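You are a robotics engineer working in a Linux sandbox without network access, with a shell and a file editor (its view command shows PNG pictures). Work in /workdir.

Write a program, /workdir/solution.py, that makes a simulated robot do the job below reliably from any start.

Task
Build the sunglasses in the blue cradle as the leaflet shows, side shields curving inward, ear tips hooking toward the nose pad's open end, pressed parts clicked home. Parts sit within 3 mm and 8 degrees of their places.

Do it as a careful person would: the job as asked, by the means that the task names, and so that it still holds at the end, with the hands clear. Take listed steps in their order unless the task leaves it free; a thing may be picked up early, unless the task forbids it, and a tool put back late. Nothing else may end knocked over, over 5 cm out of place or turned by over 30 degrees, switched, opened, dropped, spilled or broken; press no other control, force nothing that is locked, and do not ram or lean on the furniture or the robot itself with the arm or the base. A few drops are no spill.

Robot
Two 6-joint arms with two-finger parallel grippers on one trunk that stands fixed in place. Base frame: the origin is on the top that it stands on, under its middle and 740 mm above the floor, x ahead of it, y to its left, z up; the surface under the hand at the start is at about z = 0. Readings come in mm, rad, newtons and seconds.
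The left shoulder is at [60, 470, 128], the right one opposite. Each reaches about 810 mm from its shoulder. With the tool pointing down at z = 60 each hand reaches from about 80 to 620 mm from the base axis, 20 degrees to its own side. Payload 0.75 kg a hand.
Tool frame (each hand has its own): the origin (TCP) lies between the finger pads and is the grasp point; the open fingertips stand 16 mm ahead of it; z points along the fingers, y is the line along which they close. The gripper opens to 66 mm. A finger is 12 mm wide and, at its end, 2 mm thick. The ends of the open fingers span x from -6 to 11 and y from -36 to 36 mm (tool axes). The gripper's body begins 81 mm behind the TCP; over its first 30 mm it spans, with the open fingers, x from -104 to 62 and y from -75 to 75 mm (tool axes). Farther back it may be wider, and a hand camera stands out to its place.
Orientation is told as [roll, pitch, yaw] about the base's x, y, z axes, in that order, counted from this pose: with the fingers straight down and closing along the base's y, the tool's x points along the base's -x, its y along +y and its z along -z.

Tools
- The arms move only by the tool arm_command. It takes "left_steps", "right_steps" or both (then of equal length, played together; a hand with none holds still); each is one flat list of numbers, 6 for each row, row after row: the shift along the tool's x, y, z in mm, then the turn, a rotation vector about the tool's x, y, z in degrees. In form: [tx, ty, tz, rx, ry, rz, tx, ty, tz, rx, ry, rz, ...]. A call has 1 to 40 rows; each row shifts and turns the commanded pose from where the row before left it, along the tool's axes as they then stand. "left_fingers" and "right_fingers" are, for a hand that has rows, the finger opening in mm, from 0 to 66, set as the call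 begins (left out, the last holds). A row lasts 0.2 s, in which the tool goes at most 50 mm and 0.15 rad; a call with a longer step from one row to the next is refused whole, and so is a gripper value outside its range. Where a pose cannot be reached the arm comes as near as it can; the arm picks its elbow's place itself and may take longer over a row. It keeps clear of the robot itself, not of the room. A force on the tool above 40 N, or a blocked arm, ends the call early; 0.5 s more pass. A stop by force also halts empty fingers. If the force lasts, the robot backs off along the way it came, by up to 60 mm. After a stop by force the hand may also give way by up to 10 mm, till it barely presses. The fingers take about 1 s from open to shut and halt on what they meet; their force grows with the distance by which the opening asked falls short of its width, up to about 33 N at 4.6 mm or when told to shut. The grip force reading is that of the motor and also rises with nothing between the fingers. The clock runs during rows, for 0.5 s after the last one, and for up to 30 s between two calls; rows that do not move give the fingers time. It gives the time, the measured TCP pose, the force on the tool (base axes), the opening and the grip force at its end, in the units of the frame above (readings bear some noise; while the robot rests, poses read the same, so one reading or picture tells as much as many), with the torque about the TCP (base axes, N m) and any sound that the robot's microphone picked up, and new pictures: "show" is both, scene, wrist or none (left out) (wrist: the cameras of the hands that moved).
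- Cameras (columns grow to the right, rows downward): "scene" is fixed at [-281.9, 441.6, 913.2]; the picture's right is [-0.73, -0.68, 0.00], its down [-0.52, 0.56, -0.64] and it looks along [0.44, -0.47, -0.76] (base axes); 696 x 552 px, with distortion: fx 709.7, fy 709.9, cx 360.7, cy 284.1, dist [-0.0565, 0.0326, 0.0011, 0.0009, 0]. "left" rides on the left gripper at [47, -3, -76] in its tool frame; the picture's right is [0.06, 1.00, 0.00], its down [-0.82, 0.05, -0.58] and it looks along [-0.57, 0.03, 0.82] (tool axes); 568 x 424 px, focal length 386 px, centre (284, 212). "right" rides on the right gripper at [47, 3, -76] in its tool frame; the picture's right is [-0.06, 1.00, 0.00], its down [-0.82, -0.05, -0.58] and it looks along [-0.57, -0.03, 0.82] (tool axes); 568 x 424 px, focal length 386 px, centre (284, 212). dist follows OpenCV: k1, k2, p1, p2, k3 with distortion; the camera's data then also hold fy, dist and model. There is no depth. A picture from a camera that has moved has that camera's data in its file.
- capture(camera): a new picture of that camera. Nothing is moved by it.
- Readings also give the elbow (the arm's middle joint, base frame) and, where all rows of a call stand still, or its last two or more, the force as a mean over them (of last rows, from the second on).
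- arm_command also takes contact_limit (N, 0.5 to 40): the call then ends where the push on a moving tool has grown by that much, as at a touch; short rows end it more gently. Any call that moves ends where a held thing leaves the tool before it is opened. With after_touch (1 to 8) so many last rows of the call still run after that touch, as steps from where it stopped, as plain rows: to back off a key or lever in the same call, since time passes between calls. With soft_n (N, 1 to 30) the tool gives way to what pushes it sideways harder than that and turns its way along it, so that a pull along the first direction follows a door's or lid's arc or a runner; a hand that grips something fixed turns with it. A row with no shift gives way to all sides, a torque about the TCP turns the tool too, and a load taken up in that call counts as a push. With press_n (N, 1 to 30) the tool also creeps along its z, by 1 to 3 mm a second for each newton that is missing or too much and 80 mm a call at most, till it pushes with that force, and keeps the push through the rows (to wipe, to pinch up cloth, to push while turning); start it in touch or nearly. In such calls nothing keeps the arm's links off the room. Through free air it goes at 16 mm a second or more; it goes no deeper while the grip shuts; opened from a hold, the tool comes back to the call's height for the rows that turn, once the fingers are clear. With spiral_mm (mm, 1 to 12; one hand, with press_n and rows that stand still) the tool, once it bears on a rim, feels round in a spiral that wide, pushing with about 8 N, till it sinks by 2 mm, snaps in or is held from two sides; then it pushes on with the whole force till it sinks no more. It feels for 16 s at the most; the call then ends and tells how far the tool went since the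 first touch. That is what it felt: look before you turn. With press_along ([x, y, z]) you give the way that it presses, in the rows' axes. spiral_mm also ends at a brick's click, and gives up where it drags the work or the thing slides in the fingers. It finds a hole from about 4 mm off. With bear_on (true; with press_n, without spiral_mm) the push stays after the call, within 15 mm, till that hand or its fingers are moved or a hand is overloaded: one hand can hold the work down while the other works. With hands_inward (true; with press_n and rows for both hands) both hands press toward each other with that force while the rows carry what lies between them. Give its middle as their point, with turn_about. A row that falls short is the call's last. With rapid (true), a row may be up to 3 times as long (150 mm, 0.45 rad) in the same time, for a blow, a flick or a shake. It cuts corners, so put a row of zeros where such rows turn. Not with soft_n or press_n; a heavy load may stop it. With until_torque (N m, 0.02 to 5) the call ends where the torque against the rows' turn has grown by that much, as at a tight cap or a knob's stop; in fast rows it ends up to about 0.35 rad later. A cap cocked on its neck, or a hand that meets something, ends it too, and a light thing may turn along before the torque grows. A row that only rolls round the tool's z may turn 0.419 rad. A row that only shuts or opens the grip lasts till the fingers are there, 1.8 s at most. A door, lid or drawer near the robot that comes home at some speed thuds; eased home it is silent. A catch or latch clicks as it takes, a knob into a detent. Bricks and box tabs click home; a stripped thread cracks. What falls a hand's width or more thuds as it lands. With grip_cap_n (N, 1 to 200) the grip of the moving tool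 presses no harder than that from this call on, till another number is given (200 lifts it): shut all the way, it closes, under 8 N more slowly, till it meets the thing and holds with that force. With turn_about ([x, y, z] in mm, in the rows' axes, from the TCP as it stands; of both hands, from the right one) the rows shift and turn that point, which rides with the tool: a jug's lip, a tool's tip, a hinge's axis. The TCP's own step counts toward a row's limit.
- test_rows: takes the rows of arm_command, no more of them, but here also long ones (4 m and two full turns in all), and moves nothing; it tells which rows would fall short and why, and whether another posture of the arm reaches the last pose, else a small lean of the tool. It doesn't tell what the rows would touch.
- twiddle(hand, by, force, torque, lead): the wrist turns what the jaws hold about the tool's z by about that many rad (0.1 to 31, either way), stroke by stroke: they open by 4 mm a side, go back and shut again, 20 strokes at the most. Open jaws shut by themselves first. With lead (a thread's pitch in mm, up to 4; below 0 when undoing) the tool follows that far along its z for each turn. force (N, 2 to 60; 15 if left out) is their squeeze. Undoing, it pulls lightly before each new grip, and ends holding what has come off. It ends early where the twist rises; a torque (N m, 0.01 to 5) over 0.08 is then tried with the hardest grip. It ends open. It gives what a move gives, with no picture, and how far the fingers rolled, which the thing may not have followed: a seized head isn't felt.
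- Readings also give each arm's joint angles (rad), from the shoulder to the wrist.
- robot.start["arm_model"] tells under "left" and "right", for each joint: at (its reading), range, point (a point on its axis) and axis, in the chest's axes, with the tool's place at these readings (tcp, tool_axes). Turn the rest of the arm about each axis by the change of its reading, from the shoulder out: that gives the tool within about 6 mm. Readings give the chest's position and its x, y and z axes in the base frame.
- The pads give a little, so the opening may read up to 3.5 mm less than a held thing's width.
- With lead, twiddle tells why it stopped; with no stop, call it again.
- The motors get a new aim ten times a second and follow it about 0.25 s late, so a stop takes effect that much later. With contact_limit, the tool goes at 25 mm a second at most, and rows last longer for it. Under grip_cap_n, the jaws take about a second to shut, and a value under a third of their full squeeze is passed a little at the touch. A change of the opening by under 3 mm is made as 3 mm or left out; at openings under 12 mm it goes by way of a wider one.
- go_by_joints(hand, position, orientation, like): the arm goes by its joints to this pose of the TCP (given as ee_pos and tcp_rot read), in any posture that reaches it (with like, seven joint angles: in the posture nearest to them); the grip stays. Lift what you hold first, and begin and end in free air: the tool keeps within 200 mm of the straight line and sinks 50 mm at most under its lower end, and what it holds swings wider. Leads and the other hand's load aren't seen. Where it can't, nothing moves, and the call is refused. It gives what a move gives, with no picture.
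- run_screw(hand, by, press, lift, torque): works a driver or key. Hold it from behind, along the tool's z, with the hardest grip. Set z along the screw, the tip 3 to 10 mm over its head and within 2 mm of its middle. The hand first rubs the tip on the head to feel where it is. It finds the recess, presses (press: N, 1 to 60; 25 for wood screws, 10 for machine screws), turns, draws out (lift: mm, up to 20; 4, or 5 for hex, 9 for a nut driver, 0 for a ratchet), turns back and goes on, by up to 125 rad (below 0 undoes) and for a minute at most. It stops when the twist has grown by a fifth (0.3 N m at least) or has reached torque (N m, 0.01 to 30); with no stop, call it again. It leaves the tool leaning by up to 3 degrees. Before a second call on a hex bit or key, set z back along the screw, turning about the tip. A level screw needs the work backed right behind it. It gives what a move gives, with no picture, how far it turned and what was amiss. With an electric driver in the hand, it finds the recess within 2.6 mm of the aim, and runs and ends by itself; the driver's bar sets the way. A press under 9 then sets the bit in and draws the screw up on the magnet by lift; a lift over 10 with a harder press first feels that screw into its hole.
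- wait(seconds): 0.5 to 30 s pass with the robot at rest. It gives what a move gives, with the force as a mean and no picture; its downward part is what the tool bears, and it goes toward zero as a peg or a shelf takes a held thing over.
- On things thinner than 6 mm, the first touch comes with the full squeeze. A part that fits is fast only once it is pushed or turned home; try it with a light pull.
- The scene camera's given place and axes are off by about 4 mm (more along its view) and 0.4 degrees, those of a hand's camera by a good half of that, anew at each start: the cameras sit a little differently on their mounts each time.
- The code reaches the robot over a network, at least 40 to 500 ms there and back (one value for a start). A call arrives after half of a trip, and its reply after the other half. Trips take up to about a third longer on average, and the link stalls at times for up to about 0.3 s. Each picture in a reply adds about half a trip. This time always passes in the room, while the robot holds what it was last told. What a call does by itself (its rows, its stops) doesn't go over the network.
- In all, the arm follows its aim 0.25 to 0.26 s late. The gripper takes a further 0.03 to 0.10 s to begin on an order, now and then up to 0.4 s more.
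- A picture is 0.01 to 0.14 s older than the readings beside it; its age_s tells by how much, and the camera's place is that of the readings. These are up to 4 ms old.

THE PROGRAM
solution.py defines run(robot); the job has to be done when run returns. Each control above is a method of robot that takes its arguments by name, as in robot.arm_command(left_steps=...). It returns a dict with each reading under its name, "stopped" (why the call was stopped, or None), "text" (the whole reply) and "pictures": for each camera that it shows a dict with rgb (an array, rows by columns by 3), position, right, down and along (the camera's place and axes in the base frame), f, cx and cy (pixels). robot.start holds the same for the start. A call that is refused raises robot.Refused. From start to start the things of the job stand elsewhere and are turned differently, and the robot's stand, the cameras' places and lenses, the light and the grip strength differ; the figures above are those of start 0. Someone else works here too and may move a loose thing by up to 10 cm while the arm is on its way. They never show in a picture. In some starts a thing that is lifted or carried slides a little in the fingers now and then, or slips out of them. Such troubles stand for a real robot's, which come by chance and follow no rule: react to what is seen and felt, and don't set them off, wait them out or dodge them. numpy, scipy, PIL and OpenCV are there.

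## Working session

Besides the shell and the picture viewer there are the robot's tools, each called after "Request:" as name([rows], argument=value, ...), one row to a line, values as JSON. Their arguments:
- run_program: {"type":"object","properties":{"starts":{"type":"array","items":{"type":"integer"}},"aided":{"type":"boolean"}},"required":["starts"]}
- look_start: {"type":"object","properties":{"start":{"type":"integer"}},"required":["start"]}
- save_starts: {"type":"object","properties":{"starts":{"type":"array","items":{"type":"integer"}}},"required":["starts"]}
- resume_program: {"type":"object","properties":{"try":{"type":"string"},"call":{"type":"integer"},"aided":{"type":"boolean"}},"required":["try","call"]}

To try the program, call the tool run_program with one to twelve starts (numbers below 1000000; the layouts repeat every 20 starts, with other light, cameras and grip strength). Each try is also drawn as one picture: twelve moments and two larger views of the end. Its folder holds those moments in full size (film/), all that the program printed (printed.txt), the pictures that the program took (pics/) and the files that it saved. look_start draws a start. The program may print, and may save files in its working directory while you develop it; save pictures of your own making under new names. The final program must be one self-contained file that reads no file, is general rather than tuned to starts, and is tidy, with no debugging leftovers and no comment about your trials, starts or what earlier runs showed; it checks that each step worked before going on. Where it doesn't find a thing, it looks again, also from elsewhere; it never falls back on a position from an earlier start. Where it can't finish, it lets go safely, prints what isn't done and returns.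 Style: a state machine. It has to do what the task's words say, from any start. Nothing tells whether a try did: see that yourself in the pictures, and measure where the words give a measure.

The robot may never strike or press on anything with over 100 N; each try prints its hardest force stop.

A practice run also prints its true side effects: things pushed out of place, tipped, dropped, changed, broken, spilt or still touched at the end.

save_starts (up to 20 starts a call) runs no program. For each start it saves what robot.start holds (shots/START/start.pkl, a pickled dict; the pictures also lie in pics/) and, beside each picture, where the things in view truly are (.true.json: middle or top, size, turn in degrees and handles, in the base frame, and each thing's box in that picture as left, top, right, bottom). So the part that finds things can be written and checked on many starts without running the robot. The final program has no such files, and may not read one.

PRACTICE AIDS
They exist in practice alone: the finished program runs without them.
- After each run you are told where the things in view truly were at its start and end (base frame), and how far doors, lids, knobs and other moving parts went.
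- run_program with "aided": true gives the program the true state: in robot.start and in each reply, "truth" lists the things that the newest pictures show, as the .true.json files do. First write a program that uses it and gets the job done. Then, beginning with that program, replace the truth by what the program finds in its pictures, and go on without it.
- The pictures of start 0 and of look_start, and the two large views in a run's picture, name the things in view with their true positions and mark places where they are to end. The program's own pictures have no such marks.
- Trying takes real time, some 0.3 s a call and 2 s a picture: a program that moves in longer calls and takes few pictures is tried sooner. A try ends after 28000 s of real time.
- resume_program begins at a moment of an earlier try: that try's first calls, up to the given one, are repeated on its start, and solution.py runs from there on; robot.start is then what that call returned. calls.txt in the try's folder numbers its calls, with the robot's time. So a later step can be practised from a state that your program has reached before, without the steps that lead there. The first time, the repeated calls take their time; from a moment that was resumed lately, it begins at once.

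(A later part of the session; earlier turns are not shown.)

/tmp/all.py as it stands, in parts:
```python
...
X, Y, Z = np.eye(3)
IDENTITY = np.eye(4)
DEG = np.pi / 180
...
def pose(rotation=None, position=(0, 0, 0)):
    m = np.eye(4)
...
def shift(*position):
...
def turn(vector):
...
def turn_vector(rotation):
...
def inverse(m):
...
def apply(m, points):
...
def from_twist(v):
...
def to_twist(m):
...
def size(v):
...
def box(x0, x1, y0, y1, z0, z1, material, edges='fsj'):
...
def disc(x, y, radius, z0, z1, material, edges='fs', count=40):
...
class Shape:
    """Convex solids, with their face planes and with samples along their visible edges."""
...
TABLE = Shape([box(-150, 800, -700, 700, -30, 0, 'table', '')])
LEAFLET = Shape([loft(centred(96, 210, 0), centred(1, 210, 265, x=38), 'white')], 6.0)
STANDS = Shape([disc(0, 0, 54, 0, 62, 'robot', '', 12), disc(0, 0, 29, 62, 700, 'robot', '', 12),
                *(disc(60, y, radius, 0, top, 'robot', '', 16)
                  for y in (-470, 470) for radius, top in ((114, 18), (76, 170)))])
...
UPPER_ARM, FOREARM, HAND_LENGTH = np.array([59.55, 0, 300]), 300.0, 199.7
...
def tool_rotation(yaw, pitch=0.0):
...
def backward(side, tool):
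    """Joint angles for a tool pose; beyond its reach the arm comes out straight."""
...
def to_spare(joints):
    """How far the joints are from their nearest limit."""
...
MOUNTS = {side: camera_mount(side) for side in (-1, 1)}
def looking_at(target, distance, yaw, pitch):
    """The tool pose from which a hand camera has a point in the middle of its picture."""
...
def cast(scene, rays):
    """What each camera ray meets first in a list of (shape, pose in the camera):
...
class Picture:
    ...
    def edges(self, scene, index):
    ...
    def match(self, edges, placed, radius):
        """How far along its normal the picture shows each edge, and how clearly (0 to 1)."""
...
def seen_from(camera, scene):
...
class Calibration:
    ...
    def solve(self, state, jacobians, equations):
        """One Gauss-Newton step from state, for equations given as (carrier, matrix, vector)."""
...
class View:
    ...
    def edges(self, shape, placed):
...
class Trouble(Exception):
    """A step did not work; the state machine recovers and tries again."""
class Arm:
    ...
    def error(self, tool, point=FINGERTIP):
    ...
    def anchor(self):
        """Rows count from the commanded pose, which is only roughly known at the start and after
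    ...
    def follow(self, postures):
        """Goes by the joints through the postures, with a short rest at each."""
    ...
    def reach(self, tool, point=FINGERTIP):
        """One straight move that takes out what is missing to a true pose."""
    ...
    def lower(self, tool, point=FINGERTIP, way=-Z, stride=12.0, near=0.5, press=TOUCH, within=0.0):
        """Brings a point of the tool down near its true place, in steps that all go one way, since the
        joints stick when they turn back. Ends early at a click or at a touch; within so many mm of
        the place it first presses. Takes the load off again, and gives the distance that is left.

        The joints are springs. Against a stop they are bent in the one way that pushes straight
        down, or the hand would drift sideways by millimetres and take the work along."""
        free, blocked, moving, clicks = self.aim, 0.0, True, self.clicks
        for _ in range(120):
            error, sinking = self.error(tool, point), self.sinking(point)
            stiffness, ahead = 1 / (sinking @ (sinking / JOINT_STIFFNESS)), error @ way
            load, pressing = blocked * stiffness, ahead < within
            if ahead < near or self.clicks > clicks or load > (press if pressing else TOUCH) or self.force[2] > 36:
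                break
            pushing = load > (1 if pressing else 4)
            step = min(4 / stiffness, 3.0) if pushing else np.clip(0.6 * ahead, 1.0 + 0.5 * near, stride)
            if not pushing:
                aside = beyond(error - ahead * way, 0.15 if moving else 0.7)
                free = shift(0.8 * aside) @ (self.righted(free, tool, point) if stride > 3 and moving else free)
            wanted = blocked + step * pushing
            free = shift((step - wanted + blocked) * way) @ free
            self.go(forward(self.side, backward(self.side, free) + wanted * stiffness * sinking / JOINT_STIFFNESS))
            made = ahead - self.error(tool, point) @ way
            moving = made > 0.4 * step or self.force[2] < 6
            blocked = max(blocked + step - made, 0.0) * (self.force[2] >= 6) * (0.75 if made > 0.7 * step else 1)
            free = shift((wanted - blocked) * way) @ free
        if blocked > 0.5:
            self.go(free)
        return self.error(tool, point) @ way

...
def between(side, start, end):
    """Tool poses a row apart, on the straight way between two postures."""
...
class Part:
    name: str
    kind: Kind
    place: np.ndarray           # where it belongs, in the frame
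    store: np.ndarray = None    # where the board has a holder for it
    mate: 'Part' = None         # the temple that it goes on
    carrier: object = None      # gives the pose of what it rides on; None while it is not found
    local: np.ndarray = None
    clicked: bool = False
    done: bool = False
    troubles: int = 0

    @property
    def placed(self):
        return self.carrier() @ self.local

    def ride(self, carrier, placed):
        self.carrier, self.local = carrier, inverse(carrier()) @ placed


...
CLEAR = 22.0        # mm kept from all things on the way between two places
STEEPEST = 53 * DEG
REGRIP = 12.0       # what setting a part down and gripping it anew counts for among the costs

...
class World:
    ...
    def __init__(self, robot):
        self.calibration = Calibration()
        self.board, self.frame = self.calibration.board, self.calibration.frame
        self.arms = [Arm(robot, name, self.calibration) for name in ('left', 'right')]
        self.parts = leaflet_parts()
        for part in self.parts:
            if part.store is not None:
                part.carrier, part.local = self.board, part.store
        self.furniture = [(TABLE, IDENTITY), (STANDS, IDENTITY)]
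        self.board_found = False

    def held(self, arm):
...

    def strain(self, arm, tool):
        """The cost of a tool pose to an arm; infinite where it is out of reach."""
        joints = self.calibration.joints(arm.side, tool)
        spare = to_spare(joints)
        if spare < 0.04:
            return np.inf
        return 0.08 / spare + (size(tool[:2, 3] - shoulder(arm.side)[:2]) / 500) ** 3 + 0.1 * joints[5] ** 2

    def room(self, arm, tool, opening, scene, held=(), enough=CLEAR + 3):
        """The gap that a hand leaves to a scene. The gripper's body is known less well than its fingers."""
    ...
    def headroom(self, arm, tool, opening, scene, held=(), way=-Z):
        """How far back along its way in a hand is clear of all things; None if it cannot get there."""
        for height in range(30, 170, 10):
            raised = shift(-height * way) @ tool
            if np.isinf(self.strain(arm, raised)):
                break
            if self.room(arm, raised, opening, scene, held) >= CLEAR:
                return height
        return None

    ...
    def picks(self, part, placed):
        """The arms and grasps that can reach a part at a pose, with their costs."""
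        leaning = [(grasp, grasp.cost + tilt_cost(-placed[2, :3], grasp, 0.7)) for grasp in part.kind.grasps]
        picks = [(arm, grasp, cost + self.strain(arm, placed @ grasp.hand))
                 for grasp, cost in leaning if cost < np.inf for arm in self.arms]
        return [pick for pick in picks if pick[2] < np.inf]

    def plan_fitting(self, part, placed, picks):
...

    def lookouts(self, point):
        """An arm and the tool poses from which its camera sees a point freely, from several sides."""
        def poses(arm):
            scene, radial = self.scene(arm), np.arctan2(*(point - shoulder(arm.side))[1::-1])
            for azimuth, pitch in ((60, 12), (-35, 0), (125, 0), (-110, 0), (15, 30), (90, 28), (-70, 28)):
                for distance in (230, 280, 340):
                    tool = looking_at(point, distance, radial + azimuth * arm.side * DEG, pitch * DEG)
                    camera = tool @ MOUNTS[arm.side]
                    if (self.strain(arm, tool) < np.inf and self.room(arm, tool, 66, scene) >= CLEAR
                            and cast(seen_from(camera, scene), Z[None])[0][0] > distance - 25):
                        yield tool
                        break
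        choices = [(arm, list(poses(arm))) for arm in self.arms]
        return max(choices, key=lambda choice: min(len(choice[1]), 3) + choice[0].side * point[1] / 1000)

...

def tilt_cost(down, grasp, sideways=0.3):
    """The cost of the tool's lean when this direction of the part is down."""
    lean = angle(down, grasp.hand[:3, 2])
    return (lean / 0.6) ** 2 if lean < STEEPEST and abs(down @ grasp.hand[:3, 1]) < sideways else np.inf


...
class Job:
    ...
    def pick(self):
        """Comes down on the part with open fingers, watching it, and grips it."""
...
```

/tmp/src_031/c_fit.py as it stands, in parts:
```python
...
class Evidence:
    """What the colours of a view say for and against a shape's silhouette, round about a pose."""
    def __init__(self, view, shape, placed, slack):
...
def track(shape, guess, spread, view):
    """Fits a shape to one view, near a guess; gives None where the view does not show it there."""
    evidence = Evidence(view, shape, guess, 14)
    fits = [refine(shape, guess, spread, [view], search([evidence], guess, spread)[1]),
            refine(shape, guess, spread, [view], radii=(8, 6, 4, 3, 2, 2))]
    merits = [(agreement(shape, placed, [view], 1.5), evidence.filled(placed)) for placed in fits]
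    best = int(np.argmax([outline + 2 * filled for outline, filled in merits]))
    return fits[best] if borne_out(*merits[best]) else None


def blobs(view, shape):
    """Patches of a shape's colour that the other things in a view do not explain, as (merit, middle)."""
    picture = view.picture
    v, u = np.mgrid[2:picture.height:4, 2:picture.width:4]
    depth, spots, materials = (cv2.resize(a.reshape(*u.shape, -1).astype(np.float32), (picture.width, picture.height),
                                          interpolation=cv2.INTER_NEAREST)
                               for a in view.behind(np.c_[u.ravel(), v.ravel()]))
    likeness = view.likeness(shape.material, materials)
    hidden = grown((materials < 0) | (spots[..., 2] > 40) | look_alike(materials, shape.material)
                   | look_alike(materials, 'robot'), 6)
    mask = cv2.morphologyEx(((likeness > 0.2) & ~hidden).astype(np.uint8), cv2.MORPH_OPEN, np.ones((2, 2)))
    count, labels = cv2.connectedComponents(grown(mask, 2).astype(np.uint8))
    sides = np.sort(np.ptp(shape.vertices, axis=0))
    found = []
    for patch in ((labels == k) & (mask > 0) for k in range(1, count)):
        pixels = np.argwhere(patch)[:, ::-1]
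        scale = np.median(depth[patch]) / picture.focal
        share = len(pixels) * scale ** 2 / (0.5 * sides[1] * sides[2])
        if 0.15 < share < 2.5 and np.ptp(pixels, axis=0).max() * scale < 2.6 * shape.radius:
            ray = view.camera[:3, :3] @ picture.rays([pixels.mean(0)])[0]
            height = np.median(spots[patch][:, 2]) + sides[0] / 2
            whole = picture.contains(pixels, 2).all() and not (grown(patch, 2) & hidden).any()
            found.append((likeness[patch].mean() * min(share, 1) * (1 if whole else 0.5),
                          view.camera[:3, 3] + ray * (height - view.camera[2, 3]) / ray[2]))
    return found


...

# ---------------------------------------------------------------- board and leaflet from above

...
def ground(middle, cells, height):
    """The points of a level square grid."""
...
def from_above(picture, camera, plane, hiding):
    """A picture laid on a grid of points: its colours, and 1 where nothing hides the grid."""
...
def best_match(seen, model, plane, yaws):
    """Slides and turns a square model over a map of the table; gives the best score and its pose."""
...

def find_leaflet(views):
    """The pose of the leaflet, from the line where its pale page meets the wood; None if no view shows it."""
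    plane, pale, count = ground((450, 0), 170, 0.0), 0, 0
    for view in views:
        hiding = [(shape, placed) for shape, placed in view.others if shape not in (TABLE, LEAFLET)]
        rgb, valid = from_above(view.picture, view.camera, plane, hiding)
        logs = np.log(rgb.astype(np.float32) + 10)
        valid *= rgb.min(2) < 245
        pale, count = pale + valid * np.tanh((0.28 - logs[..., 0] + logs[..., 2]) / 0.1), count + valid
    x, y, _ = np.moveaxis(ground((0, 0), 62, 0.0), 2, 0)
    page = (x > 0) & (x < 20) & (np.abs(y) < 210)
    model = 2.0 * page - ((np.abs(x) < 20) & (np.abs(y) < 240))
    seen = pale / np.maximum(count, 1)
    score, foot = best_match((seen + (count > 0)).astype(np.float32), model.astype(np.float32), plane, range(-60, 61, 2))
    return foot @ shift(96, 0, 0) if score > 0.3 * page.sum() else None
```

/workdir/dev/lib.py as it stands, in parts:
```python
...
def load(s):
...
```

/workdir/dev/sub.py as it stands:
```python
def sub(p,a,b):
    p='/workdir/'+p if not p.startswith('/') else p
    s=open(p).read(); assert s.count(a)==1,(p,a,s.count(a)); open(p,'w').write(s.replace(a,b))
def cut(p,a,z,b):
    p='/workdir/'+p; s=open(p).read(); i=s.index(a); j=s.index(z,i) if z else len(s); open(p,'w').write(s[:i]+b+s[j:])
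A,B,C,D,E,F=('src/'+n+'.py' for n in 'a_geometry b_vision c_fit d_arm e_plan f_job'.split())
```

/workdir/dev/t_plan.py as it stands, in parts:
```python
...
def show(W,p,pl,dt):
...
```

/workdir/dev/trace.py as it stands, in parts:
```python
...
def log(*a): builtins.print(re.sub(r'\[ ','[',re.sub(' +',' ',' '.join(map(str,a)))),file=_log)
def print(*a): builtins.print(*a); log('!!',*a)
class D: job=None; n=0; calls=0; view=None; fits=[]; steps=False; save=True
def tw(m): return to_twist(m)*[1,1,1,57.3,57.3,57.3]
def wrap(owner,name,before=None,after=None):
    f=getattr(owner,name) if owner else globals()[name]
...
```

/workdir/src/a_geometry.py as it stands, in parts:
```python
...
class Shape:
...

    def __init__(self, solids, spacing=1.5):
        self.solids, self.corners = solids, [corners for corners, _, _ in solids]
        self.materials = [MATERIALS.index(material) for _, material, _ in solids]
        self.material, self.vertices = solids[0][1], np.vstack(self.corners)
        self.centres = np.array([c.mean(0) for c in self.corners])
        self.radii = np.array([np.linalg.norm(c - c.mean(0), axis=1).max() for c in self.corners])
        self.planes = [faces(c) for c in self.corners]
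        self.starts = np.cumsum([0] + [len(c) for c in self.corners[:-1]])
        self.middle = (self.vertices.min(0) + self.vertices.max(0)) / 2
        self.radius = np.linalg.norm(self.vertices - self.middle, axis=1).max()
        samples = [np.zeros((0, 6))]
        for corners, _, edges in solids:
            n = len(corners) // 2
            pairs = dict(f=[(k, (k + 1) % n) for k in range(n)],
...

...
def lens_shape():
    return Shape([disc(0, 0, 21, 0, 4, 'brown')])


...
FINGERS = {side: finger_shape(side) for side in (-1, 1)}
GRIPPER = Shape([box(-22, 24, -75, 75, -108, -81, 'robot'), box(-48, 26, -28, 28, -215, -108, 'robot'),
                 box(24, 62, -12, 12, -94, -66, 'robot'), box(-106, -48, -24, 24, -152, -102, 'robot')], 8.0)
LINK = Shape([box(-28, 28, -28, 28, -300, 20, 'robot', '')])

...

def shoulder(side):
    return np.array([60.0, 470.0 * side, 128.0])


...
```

View /tmp/m.jpg

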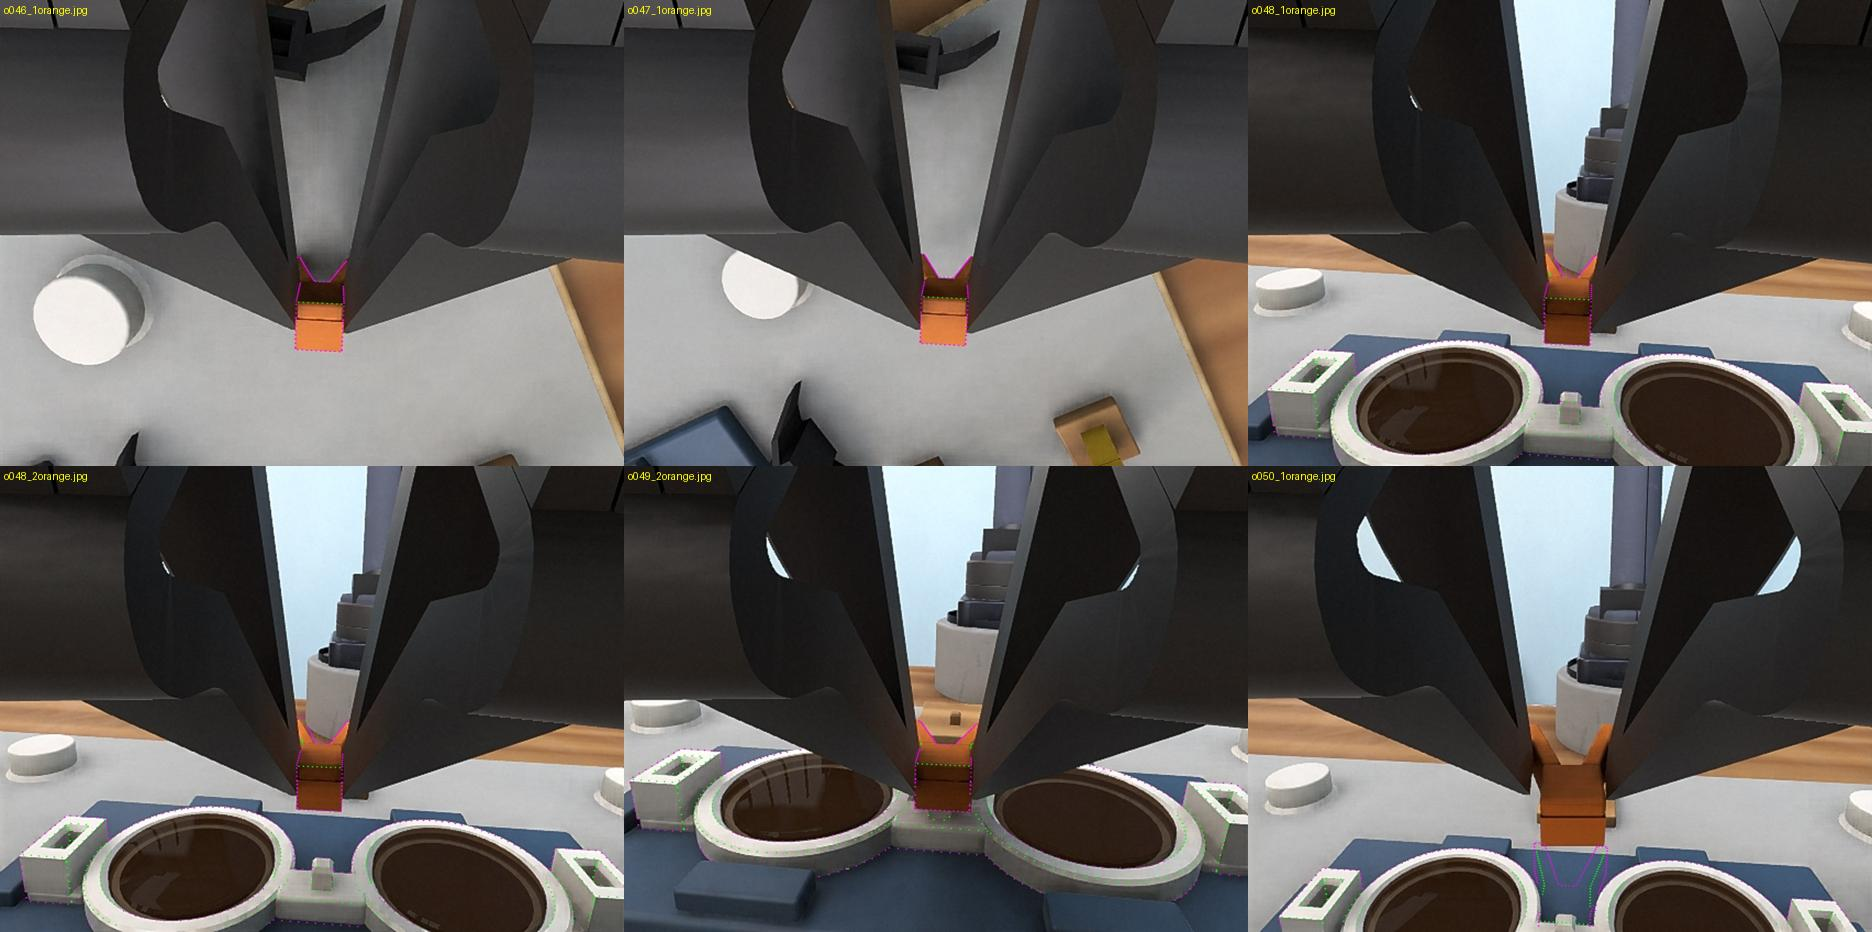

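```bash
cd /workdir && cat > dev/slides.py <<'E'
import sys,re,glob,numpy as np
for d in sorted(glob.glob(f'runs/{sys.argv[1]}_start*')):
    st='';pic=''
    for l in open(d+'/log.txt'):
        if l.startswith('=='): st=' '.join(l.split()[1:4])
        if l.startswith(' pic'): pic=l.split()[1]
        m=re.match(r' track (\w+) (NONE )?moved \[(.*?)\] \[(.*?)\].*out (.*)',l)
        if m:
            a,b=(np.array(x.split(),float) for x in m.group(3,4))
            if m.group(2) or np.linalg.norm(a)>float(sys.argv[2]) or np.linalg.norm(b[:2] if m.group(1)=='brown' else b)>float(sys.argv[3]): print(d[5:],st,pic,m.group(1),m.group(2) or '',a,b,m.group(5))
E
python3 dev/slides.py '03[12]' 2.0 5
```

```text
031_start0 lift [nose pad] 33 orange  [ 0.44  0.05 -2.1 ] [ 1.25  0.42 -0.3 ] 0.79/0.80 filled 1.00
031_start0 pick [red temple] 40 red  [-0.13  2.13  0.07] [ 2.79 -0.45 -1.39] 0.82/0.85 filled 1.00
031_start0 lift [blue temple] 47 blue  [ 0.64 -2.76 -0.78] [0.91 0.42 0.52] 0.35/0.46 filled 0.98
031_start0 insert [left shield] 55 red NONE  [0. 0. 0.] [0. 0. 0.] 0.07/0.07 filled 1.00
031_start0 insert [left shield] 56 red NONE  [0. 0. 0.] [0. 0. 0.] 0.00/0.00 filled 1.00
031_start21 lift [nose pad] 33 orange  [ 1.39 -1.29 -2.57] [ 1.41  1.48 -0.91] 0.62/0.65 filled 1.00
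031_start21 lift [red temple] 41 red  [ 0.14 -2.68  1.84] [-1.12 -0.5   0.33] 0.64/0.72 filled 0.99
031_start21 insert [blue temple] 49 blue  [-0.12 -0.08 -0.82] [ 3.22  0.47 -4.28] 0.53/0.63 filled 0.98
031_start21 lift [yellow ear 67 yellow  [-1.57  0.03  1.66] [-0.19  1.37  0.18] 0.61/0.65 filled 1.00
031_start23 insert [left shield] 57 red NONE  [0. 0. 0.] [0. 0. 0.] 0.00/0.00 filled 1.00
031_start23 insert [left shield] 58 red NONE  [0. 0. 0.] [0. 0. 0.] 0.07/0.07 filled 0.99
031_start23 insert [right shield] 64 blue NONE  [0. 0. 0.] [0. 0. 0.] 0.00/0.00 filled 0.98
031_start23 insert [right shield] 65 blue NONE  [0. 0. 0.] [0. 0. 0.] 0.00/0.00 filled 0.75
031_start23 insert [right shield] 66 blue NONE  [0. 0. 0.] [0. 0. 0.] 0.00/0.00 filled 0.83
031_start23 insert [right shield] 67 blue NONE  [0. 0. 0.] [0. 0. 0.] 0.00/0.00 filled 0.68
031_start23 lift [yellow ear 71 yellow  [-2.28  0.01  0.53] [-0.06 -3.45 -0.48] 0.66/0.66 filled 1.00
031_start24 lift [nose pad] 33 orange  [ 2.08 -0.05 -3.81] [ 1.06 -2.08  0.26] 0.67/0.85 filled 1.00
031_start24 insert [right shield] 62 blue NONE  [0. 0. 0.] [0. 0. 0.] 0.00/0.00 filled 0.94
031_start24 insert [right shield] 63 blue NONE  [0. 0. 0.] [0. 0. 0.] 0.00/0.00 filled 0.76
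032_start22 lift [nose pad] 33 orange  [-0.42  1.54 -2.88] [-0.68 -0.48 -0.02] 0.79/0.97 filled 1.00
032_start22 insert [left shield] 55 red NONE  [0. 0. 0.] [0. 0. 0.] 0.00/0.07 filled 1.00
032_start22 insert [left shield] 56 red NONE  [0. 0. 0.] [0. 0. 0.] 0.00/0.00 filled 1.00
032_start22 lift [right shield] 60 black  [-1.55  1.1   0.74] [ 4.06  5.15 -0.76] 0.93/0.93 filled 1.00
032_start26 lift [nose pad] 30 orange  [-1.28 -0.11 -1.06] [ 1.35 -4.99 -1.09] 0.58/0.72 filled 0.99
032_start26 insert [nose pad] 32 orange  [-0.68  0.1  -2.6 ] [0.79 3.33 0.53] 0.83/0.85 filled 1.00
032_start26 insert [nose pad] 33 orange  [-1.05 -0.11 -1.86] [-0.13  1.91  1.11] 0.70/0.81 filled 1.00
032_start26 pick [red temple] 36 red  [-0.44  1.95 -0.27] [-1.51  0.03 -0.  ] 0.81/0.84 filled 1.00
032_start26 lift [red temple] 38 red  [-0.18 -2.14  0.53] [-2.48 -0.22  0.86] 0.73/0.85 filled 1.00
032_start26 insert [red temple] 41 red  [ 0.04  1.49 -1.52] [2.48 0.26 0.15] 0.73/0.81 filled 0.99
032_start26 pick [blue temple] 42 blue  [-0.15  2.41 -0.07] [-0.03  0.5  -0.28] 0.75/0.82 filled 0.99
032_start27 check [nose pad] 41 orange  [-0.88  0.19  1.88] [-0.05  0.05  0.17] 0.87/0.94 filled 1.00
032_start27 pick [blue temple] 49 blue  [ 0.11  2.13 -0.1 ] [-0.98  0.06  0.69] 0.60/0.70 filled 0.98
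032_start27 insert [left shield] 59 red NONE  [0. 0. 0.] [0. 0. 0.] 0.00/0.00 filled 1.00
032_start27 insert [left shield] 60 red NONE  [0. 0. 0.] [0. 0. 0.] 0.00/0.00 filled 1.00
032_start27 lift [yellow ear 71 yellow  [-2.12 -0.16 -0.04] [ 0.09 -2.94  1.08] 0.66/0.70 filled 1.00
032_start27 lift [yellow ear 71 yellow  [-2.58 -0.21  0.57] [ 0.22 -3.19  0.98] 0.62/0.64 filled 1.00
032_start28 lift [nose pad] 36 orange  [-0.16  0.25  2.38] [ -1.93 -10.03   2.17] 0.61/0.61 filled 1.00
032_start28 set_down [nose pad] 38 orange  [ 1.69  3.41 -0.76] [15.55 -8.42 -1.72] 0.85/0.85 filled 1.00
032_start28 lift [nose pad] 47 orange  [-0.17  0.05 -2.21] [-0.31 -0.05 -0.45] 0.76/0.83 filled 1.00
032_start28 insert [nose pad] 48 orange  [-4.37  0.21 -0.21] [ 1.23  4.04 -1.72] 0.67/0.78 filled 0.99
032_start28 insert [nose pad] 49 orange  [-3.85 -0.19 -0.78] [ 0.4   0.22 -0.95] 0.52/0.59 filled 1.00
032_start28 check [nose pad] 50 orange NONE  [0. 0. 0.] [0. 0. 0.] 0.09/0.11 filled 0.00
032_start29 pick [red temple] 39 red  [-0.48  2.39 -0.3 ] [1.16 0.23 2.73] 0.73/0.80 filled 1.00
032_start29 set_down [left shield] 55 red NONE  [0. 0. 0.] [0. 0. 0.] 0.00/0.00 filled 0.00
032_start29 insert [right shield] 69 blue NONE  [0. 0. 0.] [0. 0. 0.] 0.00/0.00 filled 0.98
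032_start29 insert [right shield] 70 blue NONE  [0. 0. 0.] [0. 0. 0.] 0.00/0.00 filled 0.89
032_start30 lift [nose pad] 33 orange  [-0.57 -2.06 -1.44] [ 0.07 -2.4  -0.16] 0.49/0.64 filled 0.98
032_start30 lift [nose pad] 33 orange  [-0.76 -2.48 -2.24] [ 0.84 -1.88 -0.04] 0.56/0.76 filled 0.99
032_start30 insert [blue temple] 49 blue  [-0.08  1.72 -1.24] [0.81 0.25 0.5 ] 0.57/0.60 filled 0.98
032_start30 set_down [right shield] 62 blue NONE  [0. 0. 0.] [0. 0. 0.] 0.00/0.00 filled 0.00
032_start31 check [nose pad] 37 orange  [-0.81  0.34  2.16] [ 0.52 -0.37 -0.62] 0.85/0.92 filled 1.00
032_start31 insert [left shield] 55 red NONE  [0. 0. 0.] [0. 0. 0.] 0.20/0.20 filled 1.00
032_start31 insert [left shield] 56 red NONE  [0. 0. 0.] [0. 0. 0.] 0.00/0.00 filled 1.00
032_start31 insert [right shield] 70 blue NONE  [0. 0. 0.] [0. 0. 0.] 0.00/0.00 filled 0.90
032_start31 insert [right shield] 71 blue NONE  [0. 0. 0.] [0. 0. 0.] 0.00/0.00 filled 0.79
032_start34 lift [nose pad] 30 orange  [ 0.93 -0.13 -0.33] [  0.69 -11.22  -1.14] 0.51/0.74 filled 1.00
032_start34 pick [red temple] 36 red  [-0.08  2.15 -0.26] [ 1.02 -0.16  0.69] 0.65/0.85 filled 1.00
032_start36 lift [nose pad] 33 orange  [ 1.25  0.88 -1.95] [-2.1   2.86  0.25] 0.66/0.74 filled 1.00
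032_start36 pick [red temple] 40 red  [ 0.65  2.64 -0.41] [ 3.15 -1.49 -1.54] 0.71/0.78 filled 1.00
032_start36 pick [blue temple] 45 blue  [ 0.1   2.26 -0.14] [-1.03 -0.07  1.71] 0.74/0.78 filled 0.99
032_start36 set_down [left shield] 55 red NONE  [0. 0. 0.] [0. 0. 0.] 0.00/0.00 filled 0.00
032_start36 insert [right shield] 69 blue NONE  [0. 0. 0.] [0. 0. 0.] 0.00/0.00 filled 0.84
032_start36 insert [right shield] 70 blue NONE  [0. 0. 0.] [0. 0. 0.] 0.00/0.00 filled 0.79
032_start36 lift [yellow ear 74 yellow  [-1.76 -0.2   1.13] [ 0.75 -1.66 -0.22] 0.66/0.66 filled 1.00
032_start37 pick [nose pad] 35 orange  [ 0.57 -0.68  0.18] [-0.05  0.64 -4.96] 0.77/0.77 filled 1.00
032_start37 pick [nose pad] 37 orange  [-1.12 -1.82  0.02] [  0.12  -1.12 -10.47] 0.76/0.76 filled 1.00
032_start37 pick [nose pad] 39 orange NONE  [0. 0. 0.] [0. 0. 0.] 0.00/0.00 filled 0.00
032_start37 pick [nose pad] 40 orange  [ 2.5   1.64 -0.41] [-2.14 -1.1  11.05] 0.45/0.57 filled 0.93
032_start37 pick [nose pad] 41 orange  [0.22 1.9  0.03] [-0.94 -1.69 14.3 ] 0.45/0.54 filled 1.00
032_start37 pick [nose pad] 43 orange NONE  [0. 0. 0.] [0. 0. 0.] 0.00/0.00 filled 0.00
032_start37 pick [nose pad] 44 orange  [ 3.46  2.51 -0.06] [-0.53  1.05 13.34] 0.35/0.47 filled 0.95
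032_start37 lift [nose pad] 45 orange  [-2.7  -1.4  -2.01] [-0.45 -0.24  0.33] 0.80/0.91 filled 1.00
032_start37 pick [blue temple] 57 blue  [-0.54  3.03 -0.04] [0.32 0.43 0.06] 0.70/0.80 filled 1.00
032_start37 pick [blue temple] 58 blue  [ 0.44 -2.11  0.09] [-2.98 -0.99  2.69] 0.70/0.72 filled 0.99
032_start37 set_down [left shield] 67 black  [ 1.26  0.74 -1.49] [0.01 0.83 0.26] 0.97/0.97 filled 1.00
032_start37 set_down [left shield] 67 red NONE  [0. 0. 0.] [0. 0. 0.] 0.00/0.00 filled 0.00
032_start39 pick [nose pad] 51 orange  [ 1.71  2.84 -0.09] [ 0.8  -2.97 -8.4 ] 0.25/0.31 filled 0.90
032_start39 pick [nose pad] 52 orange NONE  [0. 0. 0.] [0. 0. 0.] 0.23/0.33 filled 0.90
```

```bash
cd /workdir && rm -rf /tmp/src_032 && cp -r src /tmp/src_032 && PYTHONPATH=dev python3 - <<'E'
from sub import *
# ---- geometry
sub(A,"GRIPPER = Shape([box(-22, 24, -75, 75, -108, -81, 'robot'),","GRIPPER = Shape([box(-42, 24, -75, 75, -108, -79, 'robot'),")
sub(A,'''    def __init__(self, solids, spacing=1.5):
        self.solids, self.corners = solids, [corners for corners, _, _ in solids]
''','''    def __init__(self, solids, spacing=1.5, is_round=False):
        self.solids, self.corners, self.is_round = solids, [corners for corners, _, _ in solids], is_round
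''')
sub(A,"return Shape([disc(0, 0, 21, 0, 4, 'brown')])","return Shape([disc(0, 0, 21, 0, 4, 'brown')], is_round=True)")
sub(A,'''LINK = Shape(''','''WALL = Shape([box(-150, 800, 0, 30, 0, 700, 'mat', '')])
LINK = Shape(''')
sub(A,'''def shoulder(side):''','''def elbow(side, q):
    return shoulder(side) + turn(q[0] * Z) @ turn(q[1] * Y) @ UPPER_ARM


def shoulder(side):''')
# ---- fit
sub(C,'''    evidence = Evidence(view, shape, guess, 14)
    fits = [refine''','''    evidence = Evidence(view, shape, guess, 14)
    if shape.is_round:
        spread = np.diag([1, 1, 1, 1, 1, 0.02]) @ spread
    fits = [refine''')
sub(C,'''def blobs(view, shape):''','''def without_depth(shape, placed, guess, spread, view):
    """A fitted pose, moved along the line of sight to where the guess makes it likeliest."""
    sight = np.r_[shape.middle - apply(inverse(placed), view.camera[:3, 3]), 0, 0, 0]
    away, along = np.linalg.solve(spread, np.c_[to_twist(inverse(guess) @ placed), sight]).T
    return placed @ from_twist(-sight * (away @ along) / (along @ along))


def blobs(view, shape):''')
cut(C,'def find_leaflet(views):','''    x, y, _ = np.moveaxis(ground((0, 0), 62''','''def map_wood(views):
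    """A grid on the table, and for each point of it from -1 where views show wood to 1 where they show
    something pale; 0 where they show nothing."""
    plane, pale, count = ground((400, 0), 190, 0.0), 0, 0
    for view in views:
        hiding = [(shape, placed) for shape, placed in view.others if shape not in (TABLE, LEAFLET, WALL)]
        rgb, valid = from_above(view.picture, view.camera, plane, hiding)
        logs = np.log(rgb.astype(np.float32) + 10)
        valid *= rgb.min(2) < 245
        pale, count = pale + valid * np.tanh((0.28 - logs[..., 0] + logs[..., 2]) / 0.1), count + valid
    return plane, pale / np.maximum(count, 1)


def find_edge(plane, pale, side):
    """How far the wood of the table reaches to one side."""
    outward, wood = side * plane[::side, 0, 1], -pale[::side, plane[0, :, 0] < 650].sum(1)
    return outward[np.argmax(np.cumsum(wood * (outward > 500)))]


def find_leaflet(plane, pale):
    """The pose of the leaflet, from the line where its pale page meets the wood; None if it does not show."""
''')
sub(C,'''    seen = pale / np.maximum(count, 1)
    score, foot = best_match((seen + (count > 0)).astype(np.float32), model.astype(np.float32), plane, range(-60, 61, 2))
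''','''    score, foot = best_match(np.float32(pale + (pale != 0)), np.float32(model), plane, range(-60, 61, 2))
''')
sub(C,"board and leaflet from above","board, leaflet and table from above")
E
grep -n "def sub" -A22 dev/sub.py; grep -n "def map_wood" -A36 src/c_fit.py
```

```text
1:def sub(p,a,b):
2-    p='/workdir/'+p if not p.startswith('/') else p
3-    s=open(p).read(); assert s.count(a)==1,(p,a,s.count(a)); open(p,'w').write(s.replace(a,b))
4-def cut(p,a,z,b):
5-    p='/workdir/'+p; s=open(p).read(); i=s.index(a); j=s.index(z,i) if z else len(s); open(p,'w').write(s[:i]+b+s[j:])
6-A,B,C,D,E,F=('src/'+n+'.py' for n in 'a_geometry b_vision c_fit d_arm e_plan f_job'.split())
304:def map_wood(views):
305-    """A grid on the table, and for each point of it from -1 where views show wood to 1 where they show
306-    something pale; 0 where they show nothing."""
307-    plane, pale, count = ground((400, 0), 190, 0.0), 0, 0
308-    for view in views:
309-        hiding = [(shape, placed) for shape, placed in view.others if shape not in (TABLE, LEAFLET, WALL)]
310-        rgb, valid = from_above(view.picture, view.camera, plane, hiding)
311-        logs = np.log(rgb.astype(np.float32) + 10)
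312-        valid *= rgb.min(2) < 245
313-        pale, count = pale + valid * np.tanh((0.28 - logs[..., 0] + logs[..., 2]) / 0.1), count + valid
314-    return plane, pale / np.maximum(count, 1)
315-
316-
317-def find_edge(plane, pale, side):
318-    """How far the wood of the table reaches to one side."""
319-    outward, wood = side * plane[::side, 0, 1], -pale[::side, plane[0, :, 0] < 650].sum(1)
320-    return outward[np.argmax(np.cumsum(wood * (outward > 500)))]
321-
322-
323-def find_leaflet(plane, pale):
324-    """The pose of the leaflet, from the line where its pale page meets the wood; None if it does not show."""
325-    x, y, _ = np.moveaxis(ground((0, 0), 62, 0.0), 2, 0)
326-    page = (x > 0) & (x < 20) & (np.abs(y) < 210)
327-    model = 2.0 * page - ((np.abs(x) < 20) & (np.abs(y) < 240))
328-    score, foot = best_match(np.float32(pale + (pale != 0)), np.float32(model), plane, range(-60, 61, 2))
329-    return foot @ shift(96, 0, 0) if score > 0.3 * page.sum() else None
```

```bash
cd /workdir && PYTHONPATH=dev python3 - <<'E'
from sub import *
sub(C,'''    """A grid on the table, and for each point of it from -1 where views show wood to 1 where they show
    something pale; 0 where they show nothing."""
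    plane, pale, count = ground((400, 0), 190, 0.0), 0, 0
''','''    """A grid on the near part of the table, and for each point of it from -1 where the views show wood
    to 1 where they show something pale; 0 where they show nothing."""
    plane, pale, count = ground((300, 0), 190, 0.0), 0, 0
''')
sub(C,"valid *= rgb.min(2) < 245","valid *= (rgb.min(2) < 245) & (plane[..., 0] < 660)")
sub(C,"-pale[::side, plane[0, :, 0] < 650].sum(1)","-pale[::side].sum(1)")
# ---- arm
sub(D,'''        free, blocked, moving, clicks = self.aim, 0.0, True, self.clicks
''','''        error, missing = self.error(tool, point), size(turn_vector(tool[:3, :3] @ self.tool()[:3, :3].T))
        if stride > 3 and (size(np.cross(error, way)) > 3.5 or missing > 2.5 * DEG):
            self.reach(shift(-(max(error @ way, 0) + 10) * way) @ tool, point)
        free, blocked, moving, clicks = self.aim, 0.0, True, self.clicks
''')
sub(D,'''        joints stick when they turn back. Ends early at a click or at a touch; within so many mm of
        the place it first presses. Takes the load off again, and gives the distance that is left.
''','''        joints stick when they turn back; so a large error is first taken out on a move upward.
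        Ends early at a click or at a touch; within so many mm of the place it first presses.
        Takes the load off again, and gives the distance that is left.
''')
# ---- plan
sub(E,'''    troubles: int = 0
''','''    troubles: int = 0
    misses: tuple = ()          # the arms and tool rotations with which gripping it has failed
''')
sub(E,'''STEEPEST = 53 * DEG
''','''FOOT = 580.0        # mm to either side: so far the table reaches at least, since the arms stand on it
ELBOW_ROOM = 74.0   # mm that an elbow's middle keeps from the table's edge, where a wall may stand
STEEPEST = 53 * DEG
''')
sub(E,'''        self.furniture = [(TABLE, IDENTITY), (STANDS, IDENTITY)]
        self.board_found = False
''','''        self.edges, self.leaflet, self.board_found = {1: FOOT, -1: FOOT}, None, False

    @property
    def furniture(self):
        walls = [(WALL, shift(0, side * (edge + 15) - 15, 0)) for side, edge in self.edges.items()]
        return [(TABLE, IDENTITY), (STANDS, IDENTITY), *walls] + [(LEAFLET, self.leaflet)] * (self.leaflet is not None)

    def see_room(self, pictures):
        plane, pale = map_wood([self.view(picture) for picture in pictures])
        self.edges = {side: max(FOOT, find_edge(plane, pale, side)) for side in (1, -1)}
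        leaflet = find_leaflet(plane, pale)
        self.leaflet = self.leaflet if leaflet is None else leaflet
''')
sub(E,'''    def strain(self, arm, tool):
        """The cost of a tool pose to an arm; infinite where it is out of reach."""
        joints = self.calibration.joints(arm.side, tool)
        spare = to_spare(joints)
        if spare < 0.04:
            return np.inf
''','''    def elbow_room(self, arm, tool):
        return self.edges[arm.side] - ELBOW_ROOM - arm.side * elbow(arm.side, backward(arm.side, tool))[1]

    def strain(self, arm, tool):
        """The cost of a tool pose to an arm; infinite where it is out of reach."""
        joints = self.calibration.joints(arm.side, tool)
        spare = to_spare(joints)
        if spare < 0.04 or self.elbow_room(arm, tool) < 0:
            return np.inf
''')
sub(E,'''        for height in range(30, 170, 10):
            raised = shift(-height * way) @ tool
            if np.isinf(self.strain(arm, raised)):
                break
            if self.room(arm, raised, opening, scene, held) >= CLEAR:
                return height
''','''        for height in range(30, 170, 10):
            if np.isinf(self.strain(arm, shift(-(height + 10) * way) @ tool)):
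                break
            if self.room(arm, shift(-height * way) @ tool, opening, scene, held) >= CLEAR:
                return height
''')
sub(E,'''        picks = [(arm, grasp, cost + self.strain(arm, placed @ grasp.hand))
                 for grasp, cost in leaning if cost < np.inf for arm in self.arms]
        return [pick for pick in picks if pick[2] < np.inf]
''','''        picks = []
        for (grasp, cost), arm in itertools.product((entry for entry in leaning if entry[1] < np.inf), self.arms):
            tool = placed @ grasp.hand
            misses = sum(missed is arm and size(turn_vector(rotation.T @ tool[:3, :3])) < 25 * DEG
                         for missed, rotation in part.misses)
            picks.append((arm, grasp, cost + self.strain(arm, tool) + 5 * misses))
        return [pick for pick in picks if pick[2] < np.inf]
''')
cut(E,'    def lookouts(self, point):','def tilt_cost(','''    def stands_free(self, arm, tool):
        return self.strain(arm, tool) < np.inf and self.room(arm, tool, 66, self.scene(arm), self.held(arm)) >= CLEAR

    def lookouts(self, point, twist):
        """An arm and the tool poses from which its camera sees a point freely, from several sides."""
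        def poses(arm):
            scene, radial = self.scene(arm), twist + np.arctan2(*(point - shoulder(arm.side))[1::-1])
            for azimuth, pitch in ((60, 12), (-35, 0), (125, 0), (-110, 0), (15, 30), (90, 28), (-70, 28),
                                   (180, 0), (150, -12), (-150, -12)):
                for distance in (230, 280, 340, 190):
                    tool = looking_at(point, distance, radial + azimuth * arm.side * DEG, pitch * DEG)
                    if (self.stands_free(arm, tool)
                            and cast(seen_from(tool @ MOUNTS[arm.side], scene), Z[None])[0][0] > distance - 25):
                        yield tool
                        break
        choices = [(arm, list(poses(arm))) for arm in self.arms]
        return max(choices, key=lambda choice: min(len(choice[1]), 3) + choice[0].side * point[1] / 1000)

    def park(self, arms):
        for arm in arms:
            parked = pose(tool_rotation(0), (260, 400 * arm.side, 230))
            if size(arm.error(parked)) > 40:
                self.travel(arm, parked)

    def travel(self, arm, tool):
        """Takes a hand to a pose by a way that is clear of all things."""
        scene, held, ends = self.scene(arm), self.held(arm), [arm.tool(), tool]
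        first, last = (min(CLEAR, self.room(arm, end, arm.gap, scene, held)) for end in ends)
        elbow_room = min(0, self.elbow_room(arm, ends[0])) - 4

        def clear(postures):
            steps = (step for a, b in zip(postures, postures[1:]) for step in between(arm.side, a, b))
            return min(map(to_spare, postures[1:])) > 0.02 and all(
                self.elbow_room(arm, step) > elbow_room
                and self.room(arm, step, arm.gap, scene, held) >= min(first + 4 * count, last) - 3
                for count, step in enumerate(self.calibration.tool(arm.side, step) for step in steps))

        random, level = np.random.default_rng(0), max(end[2, 3] for end in ends)
        for attempt in range(200 * (last > 6)):
            lift, stray = 25 * (attempt % 8), 8 * (attempt // 8)
            vias = [shift(*random.normal(0, stray, 2), level + lift - end[2, 3]) @ end for end in ends] * (attempt > 0)
            postures = [self.calibration.joints(arm.side, via) for via in (ends[0], *vias, tool)]
            if clear(postures):
                arm.follow(postures[1:])
                if arm.adrift and self.room(arm, tool, arm.gap, scene, held, 60) > 50:
                    arm.anchor()
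                return
        raise Trouble('there is no clear way for the hand')


''')
E
sed -i 's/W.furniture.append((LEAFLET,pose(turn((lf\[.yaw.\]+90)\*DEG\*Z),(\*lf\[.centre.\]\[:2\],0))))/W.leaflet=pose(turn((lf["yaw"]+90)*DEG*Z),(*lf["centre"][:2],0)); W.edges={1:y0+606,-1:620}/' dev/t_plan.py; grep -n "leaflet" dev/t_plan.py | cut -c1-220
python3 - <<'E'
exec(open('/workdir/dev/lib.py').read())
for (x,y),d,p in [((185, 90), 350, 35), ((185, 270), 350, 35),((200,260),350,35),((200,250),330,35),((190,270),350,42),((400, 100), 400, 0), ((170, 60), 260, 12)]:
    t=looking_at((x,y,0),d,0,p*DEG); q=backward(1,t); print((x,y),d,p,t[:3,3],q,elbow(1,q))
print(elbow(1,backward(1,pose(tool_rotation(0),(260,400,230)))))
for n in range(20):
    s=pickle.load(open(f'shots/{n}/start.pkl','rb')); print(n,np.round(s['left_ee_pos']),np.round(s['right_ee_pos']),np.round(s['left_elbow']),np.round(s['right_elbow']))
E
```

```text
8:    lf=[t for t in truth if 'leaflet' in t['name']][0]; W.leaflet=pose(turn((lf["yaw"]+90)*DEG*Z),(*lf["centre"][:2],0)); W.edges={1:y0+606,-1:620}
(185, 90) 350 35 [179.42  90.   260.21] [-1.02  0.31  1.17 -0.56  1.96 -1.16] [137.36 344.36 395.91]
(185, 270) 350 35 [179.42 270.   260.21] [-0.71 -0.17  1.77 -0.42  1.99 -0.79] [ 66.05 464.83 433.75]
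(200, 260) 350 35 [194.42 260.   260.21] [-0.7  -0.11  1.71 -0.42  2.   -0.79] [ 79.75 453.34 432.76]
(200, 250) 330 35 [194.44 250.   240.22] [-0.72 -0.09  1.75 -0.42  1.93 -0.78] [ 85.17 447.76 432.  ]
(190, 270) 350 42 [216.17 270.   258.95] [-0.6  -0.02  1.67 -0.45  2.09 -0.71] [103.55 439.95 429.24]
(400, 100) 400 0 [217.47 100.   250.85] [-1.17  0.15  1.3   0.    1.69 -1.17] [100.79 374.16 415.57]
(170, 60) 260 12 [ 98.43  60.   154.59] [-1.38  0.22  1.55 -0.21  1.42 -1.34] [ 83.61 348.91 407.87]
[-23.04 499.06 420.93]
0 [365. 435. 273.] [289.   1. 227.] [ 72. 469. 434.] [ 172. -240.  295.]
1 [311. 280. 312.] [288. -24. 224.] [ 83. 453. 433.] [ 158. -279.  346.]
2 [317. 483. 248.] [ 396. -469.  204.] [ 20. 468. 431.] [ 100. -470.  431.]
3 [289. 303. 337.] [ 396. -470.  204.] [ 64. 467. 434.] [ 100. -470.  431.]
4 [381. 294. 226.] [288. -18. 224.] [121. 437. 426.] [ 161. -271.  338.]
5 [433. 351. 226.] [349. -53. 225.] [150. 441. 419.] [ 188. -286.  337.]
6 [362. 464. 272.] [ 395. -470.  203.] [ 67. 470. 434.] [ 100. -470.  431.]
7 [286. 394. 264.] [ 396. -469.  203.] [  5. 488. 428.] [ 100. -470.  431.]
8 [276. 371. 340.] [290.   4. 213.] [ 24. 487. 431.] [ 176. -232.  281.]
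9 [368. 343. 254.] [351. -38. 224.] [ 94. 456. 432.] [ 198. -265.  308.]
10 [295. 415. 254.] [ 395. -470.  203.] [  6. 483. 429.] [ 100. -470.  431.]
11 [266. 323. 355.] [ 395. -471.  203.] [ 45. 481. 433.] [ 100. -470.  431.]
12 [349. 490. 321.] [ 396. -470.  204.] [ 65. 470. 434.] [ 100. -470.  431.]
13 [244. 340. 357.] [ 396. -469.  203.] [ 23. 496. 431.] [ 100. -470.  431.]
14 [268. 232. 328.] [288. -12. 224.] [ 83. 444. 432.] [ 163. -264.  329.]
15 [386. 318. 272.] [287. -27. 225.] [120. 442. 427.] [ 156. -283.  350.]
16 [360. 257. 226.] [347. -60. 224.] [118. 429. 425.] [ 183. -295.  347.]
17 [313. 353. 253.] [289.   3. 224.] [ 43. 478. 433.] [ 174. -235.  287.]
18 [341. 412. 298.] [ 395. -470.  203.] [ 56. 471. 434.] [ 100. -470.  431.]
19 [287. 431. 344.] [ 396. -470.  203.] [ 16. 478. 431.] [  99. -470.  431.]
```

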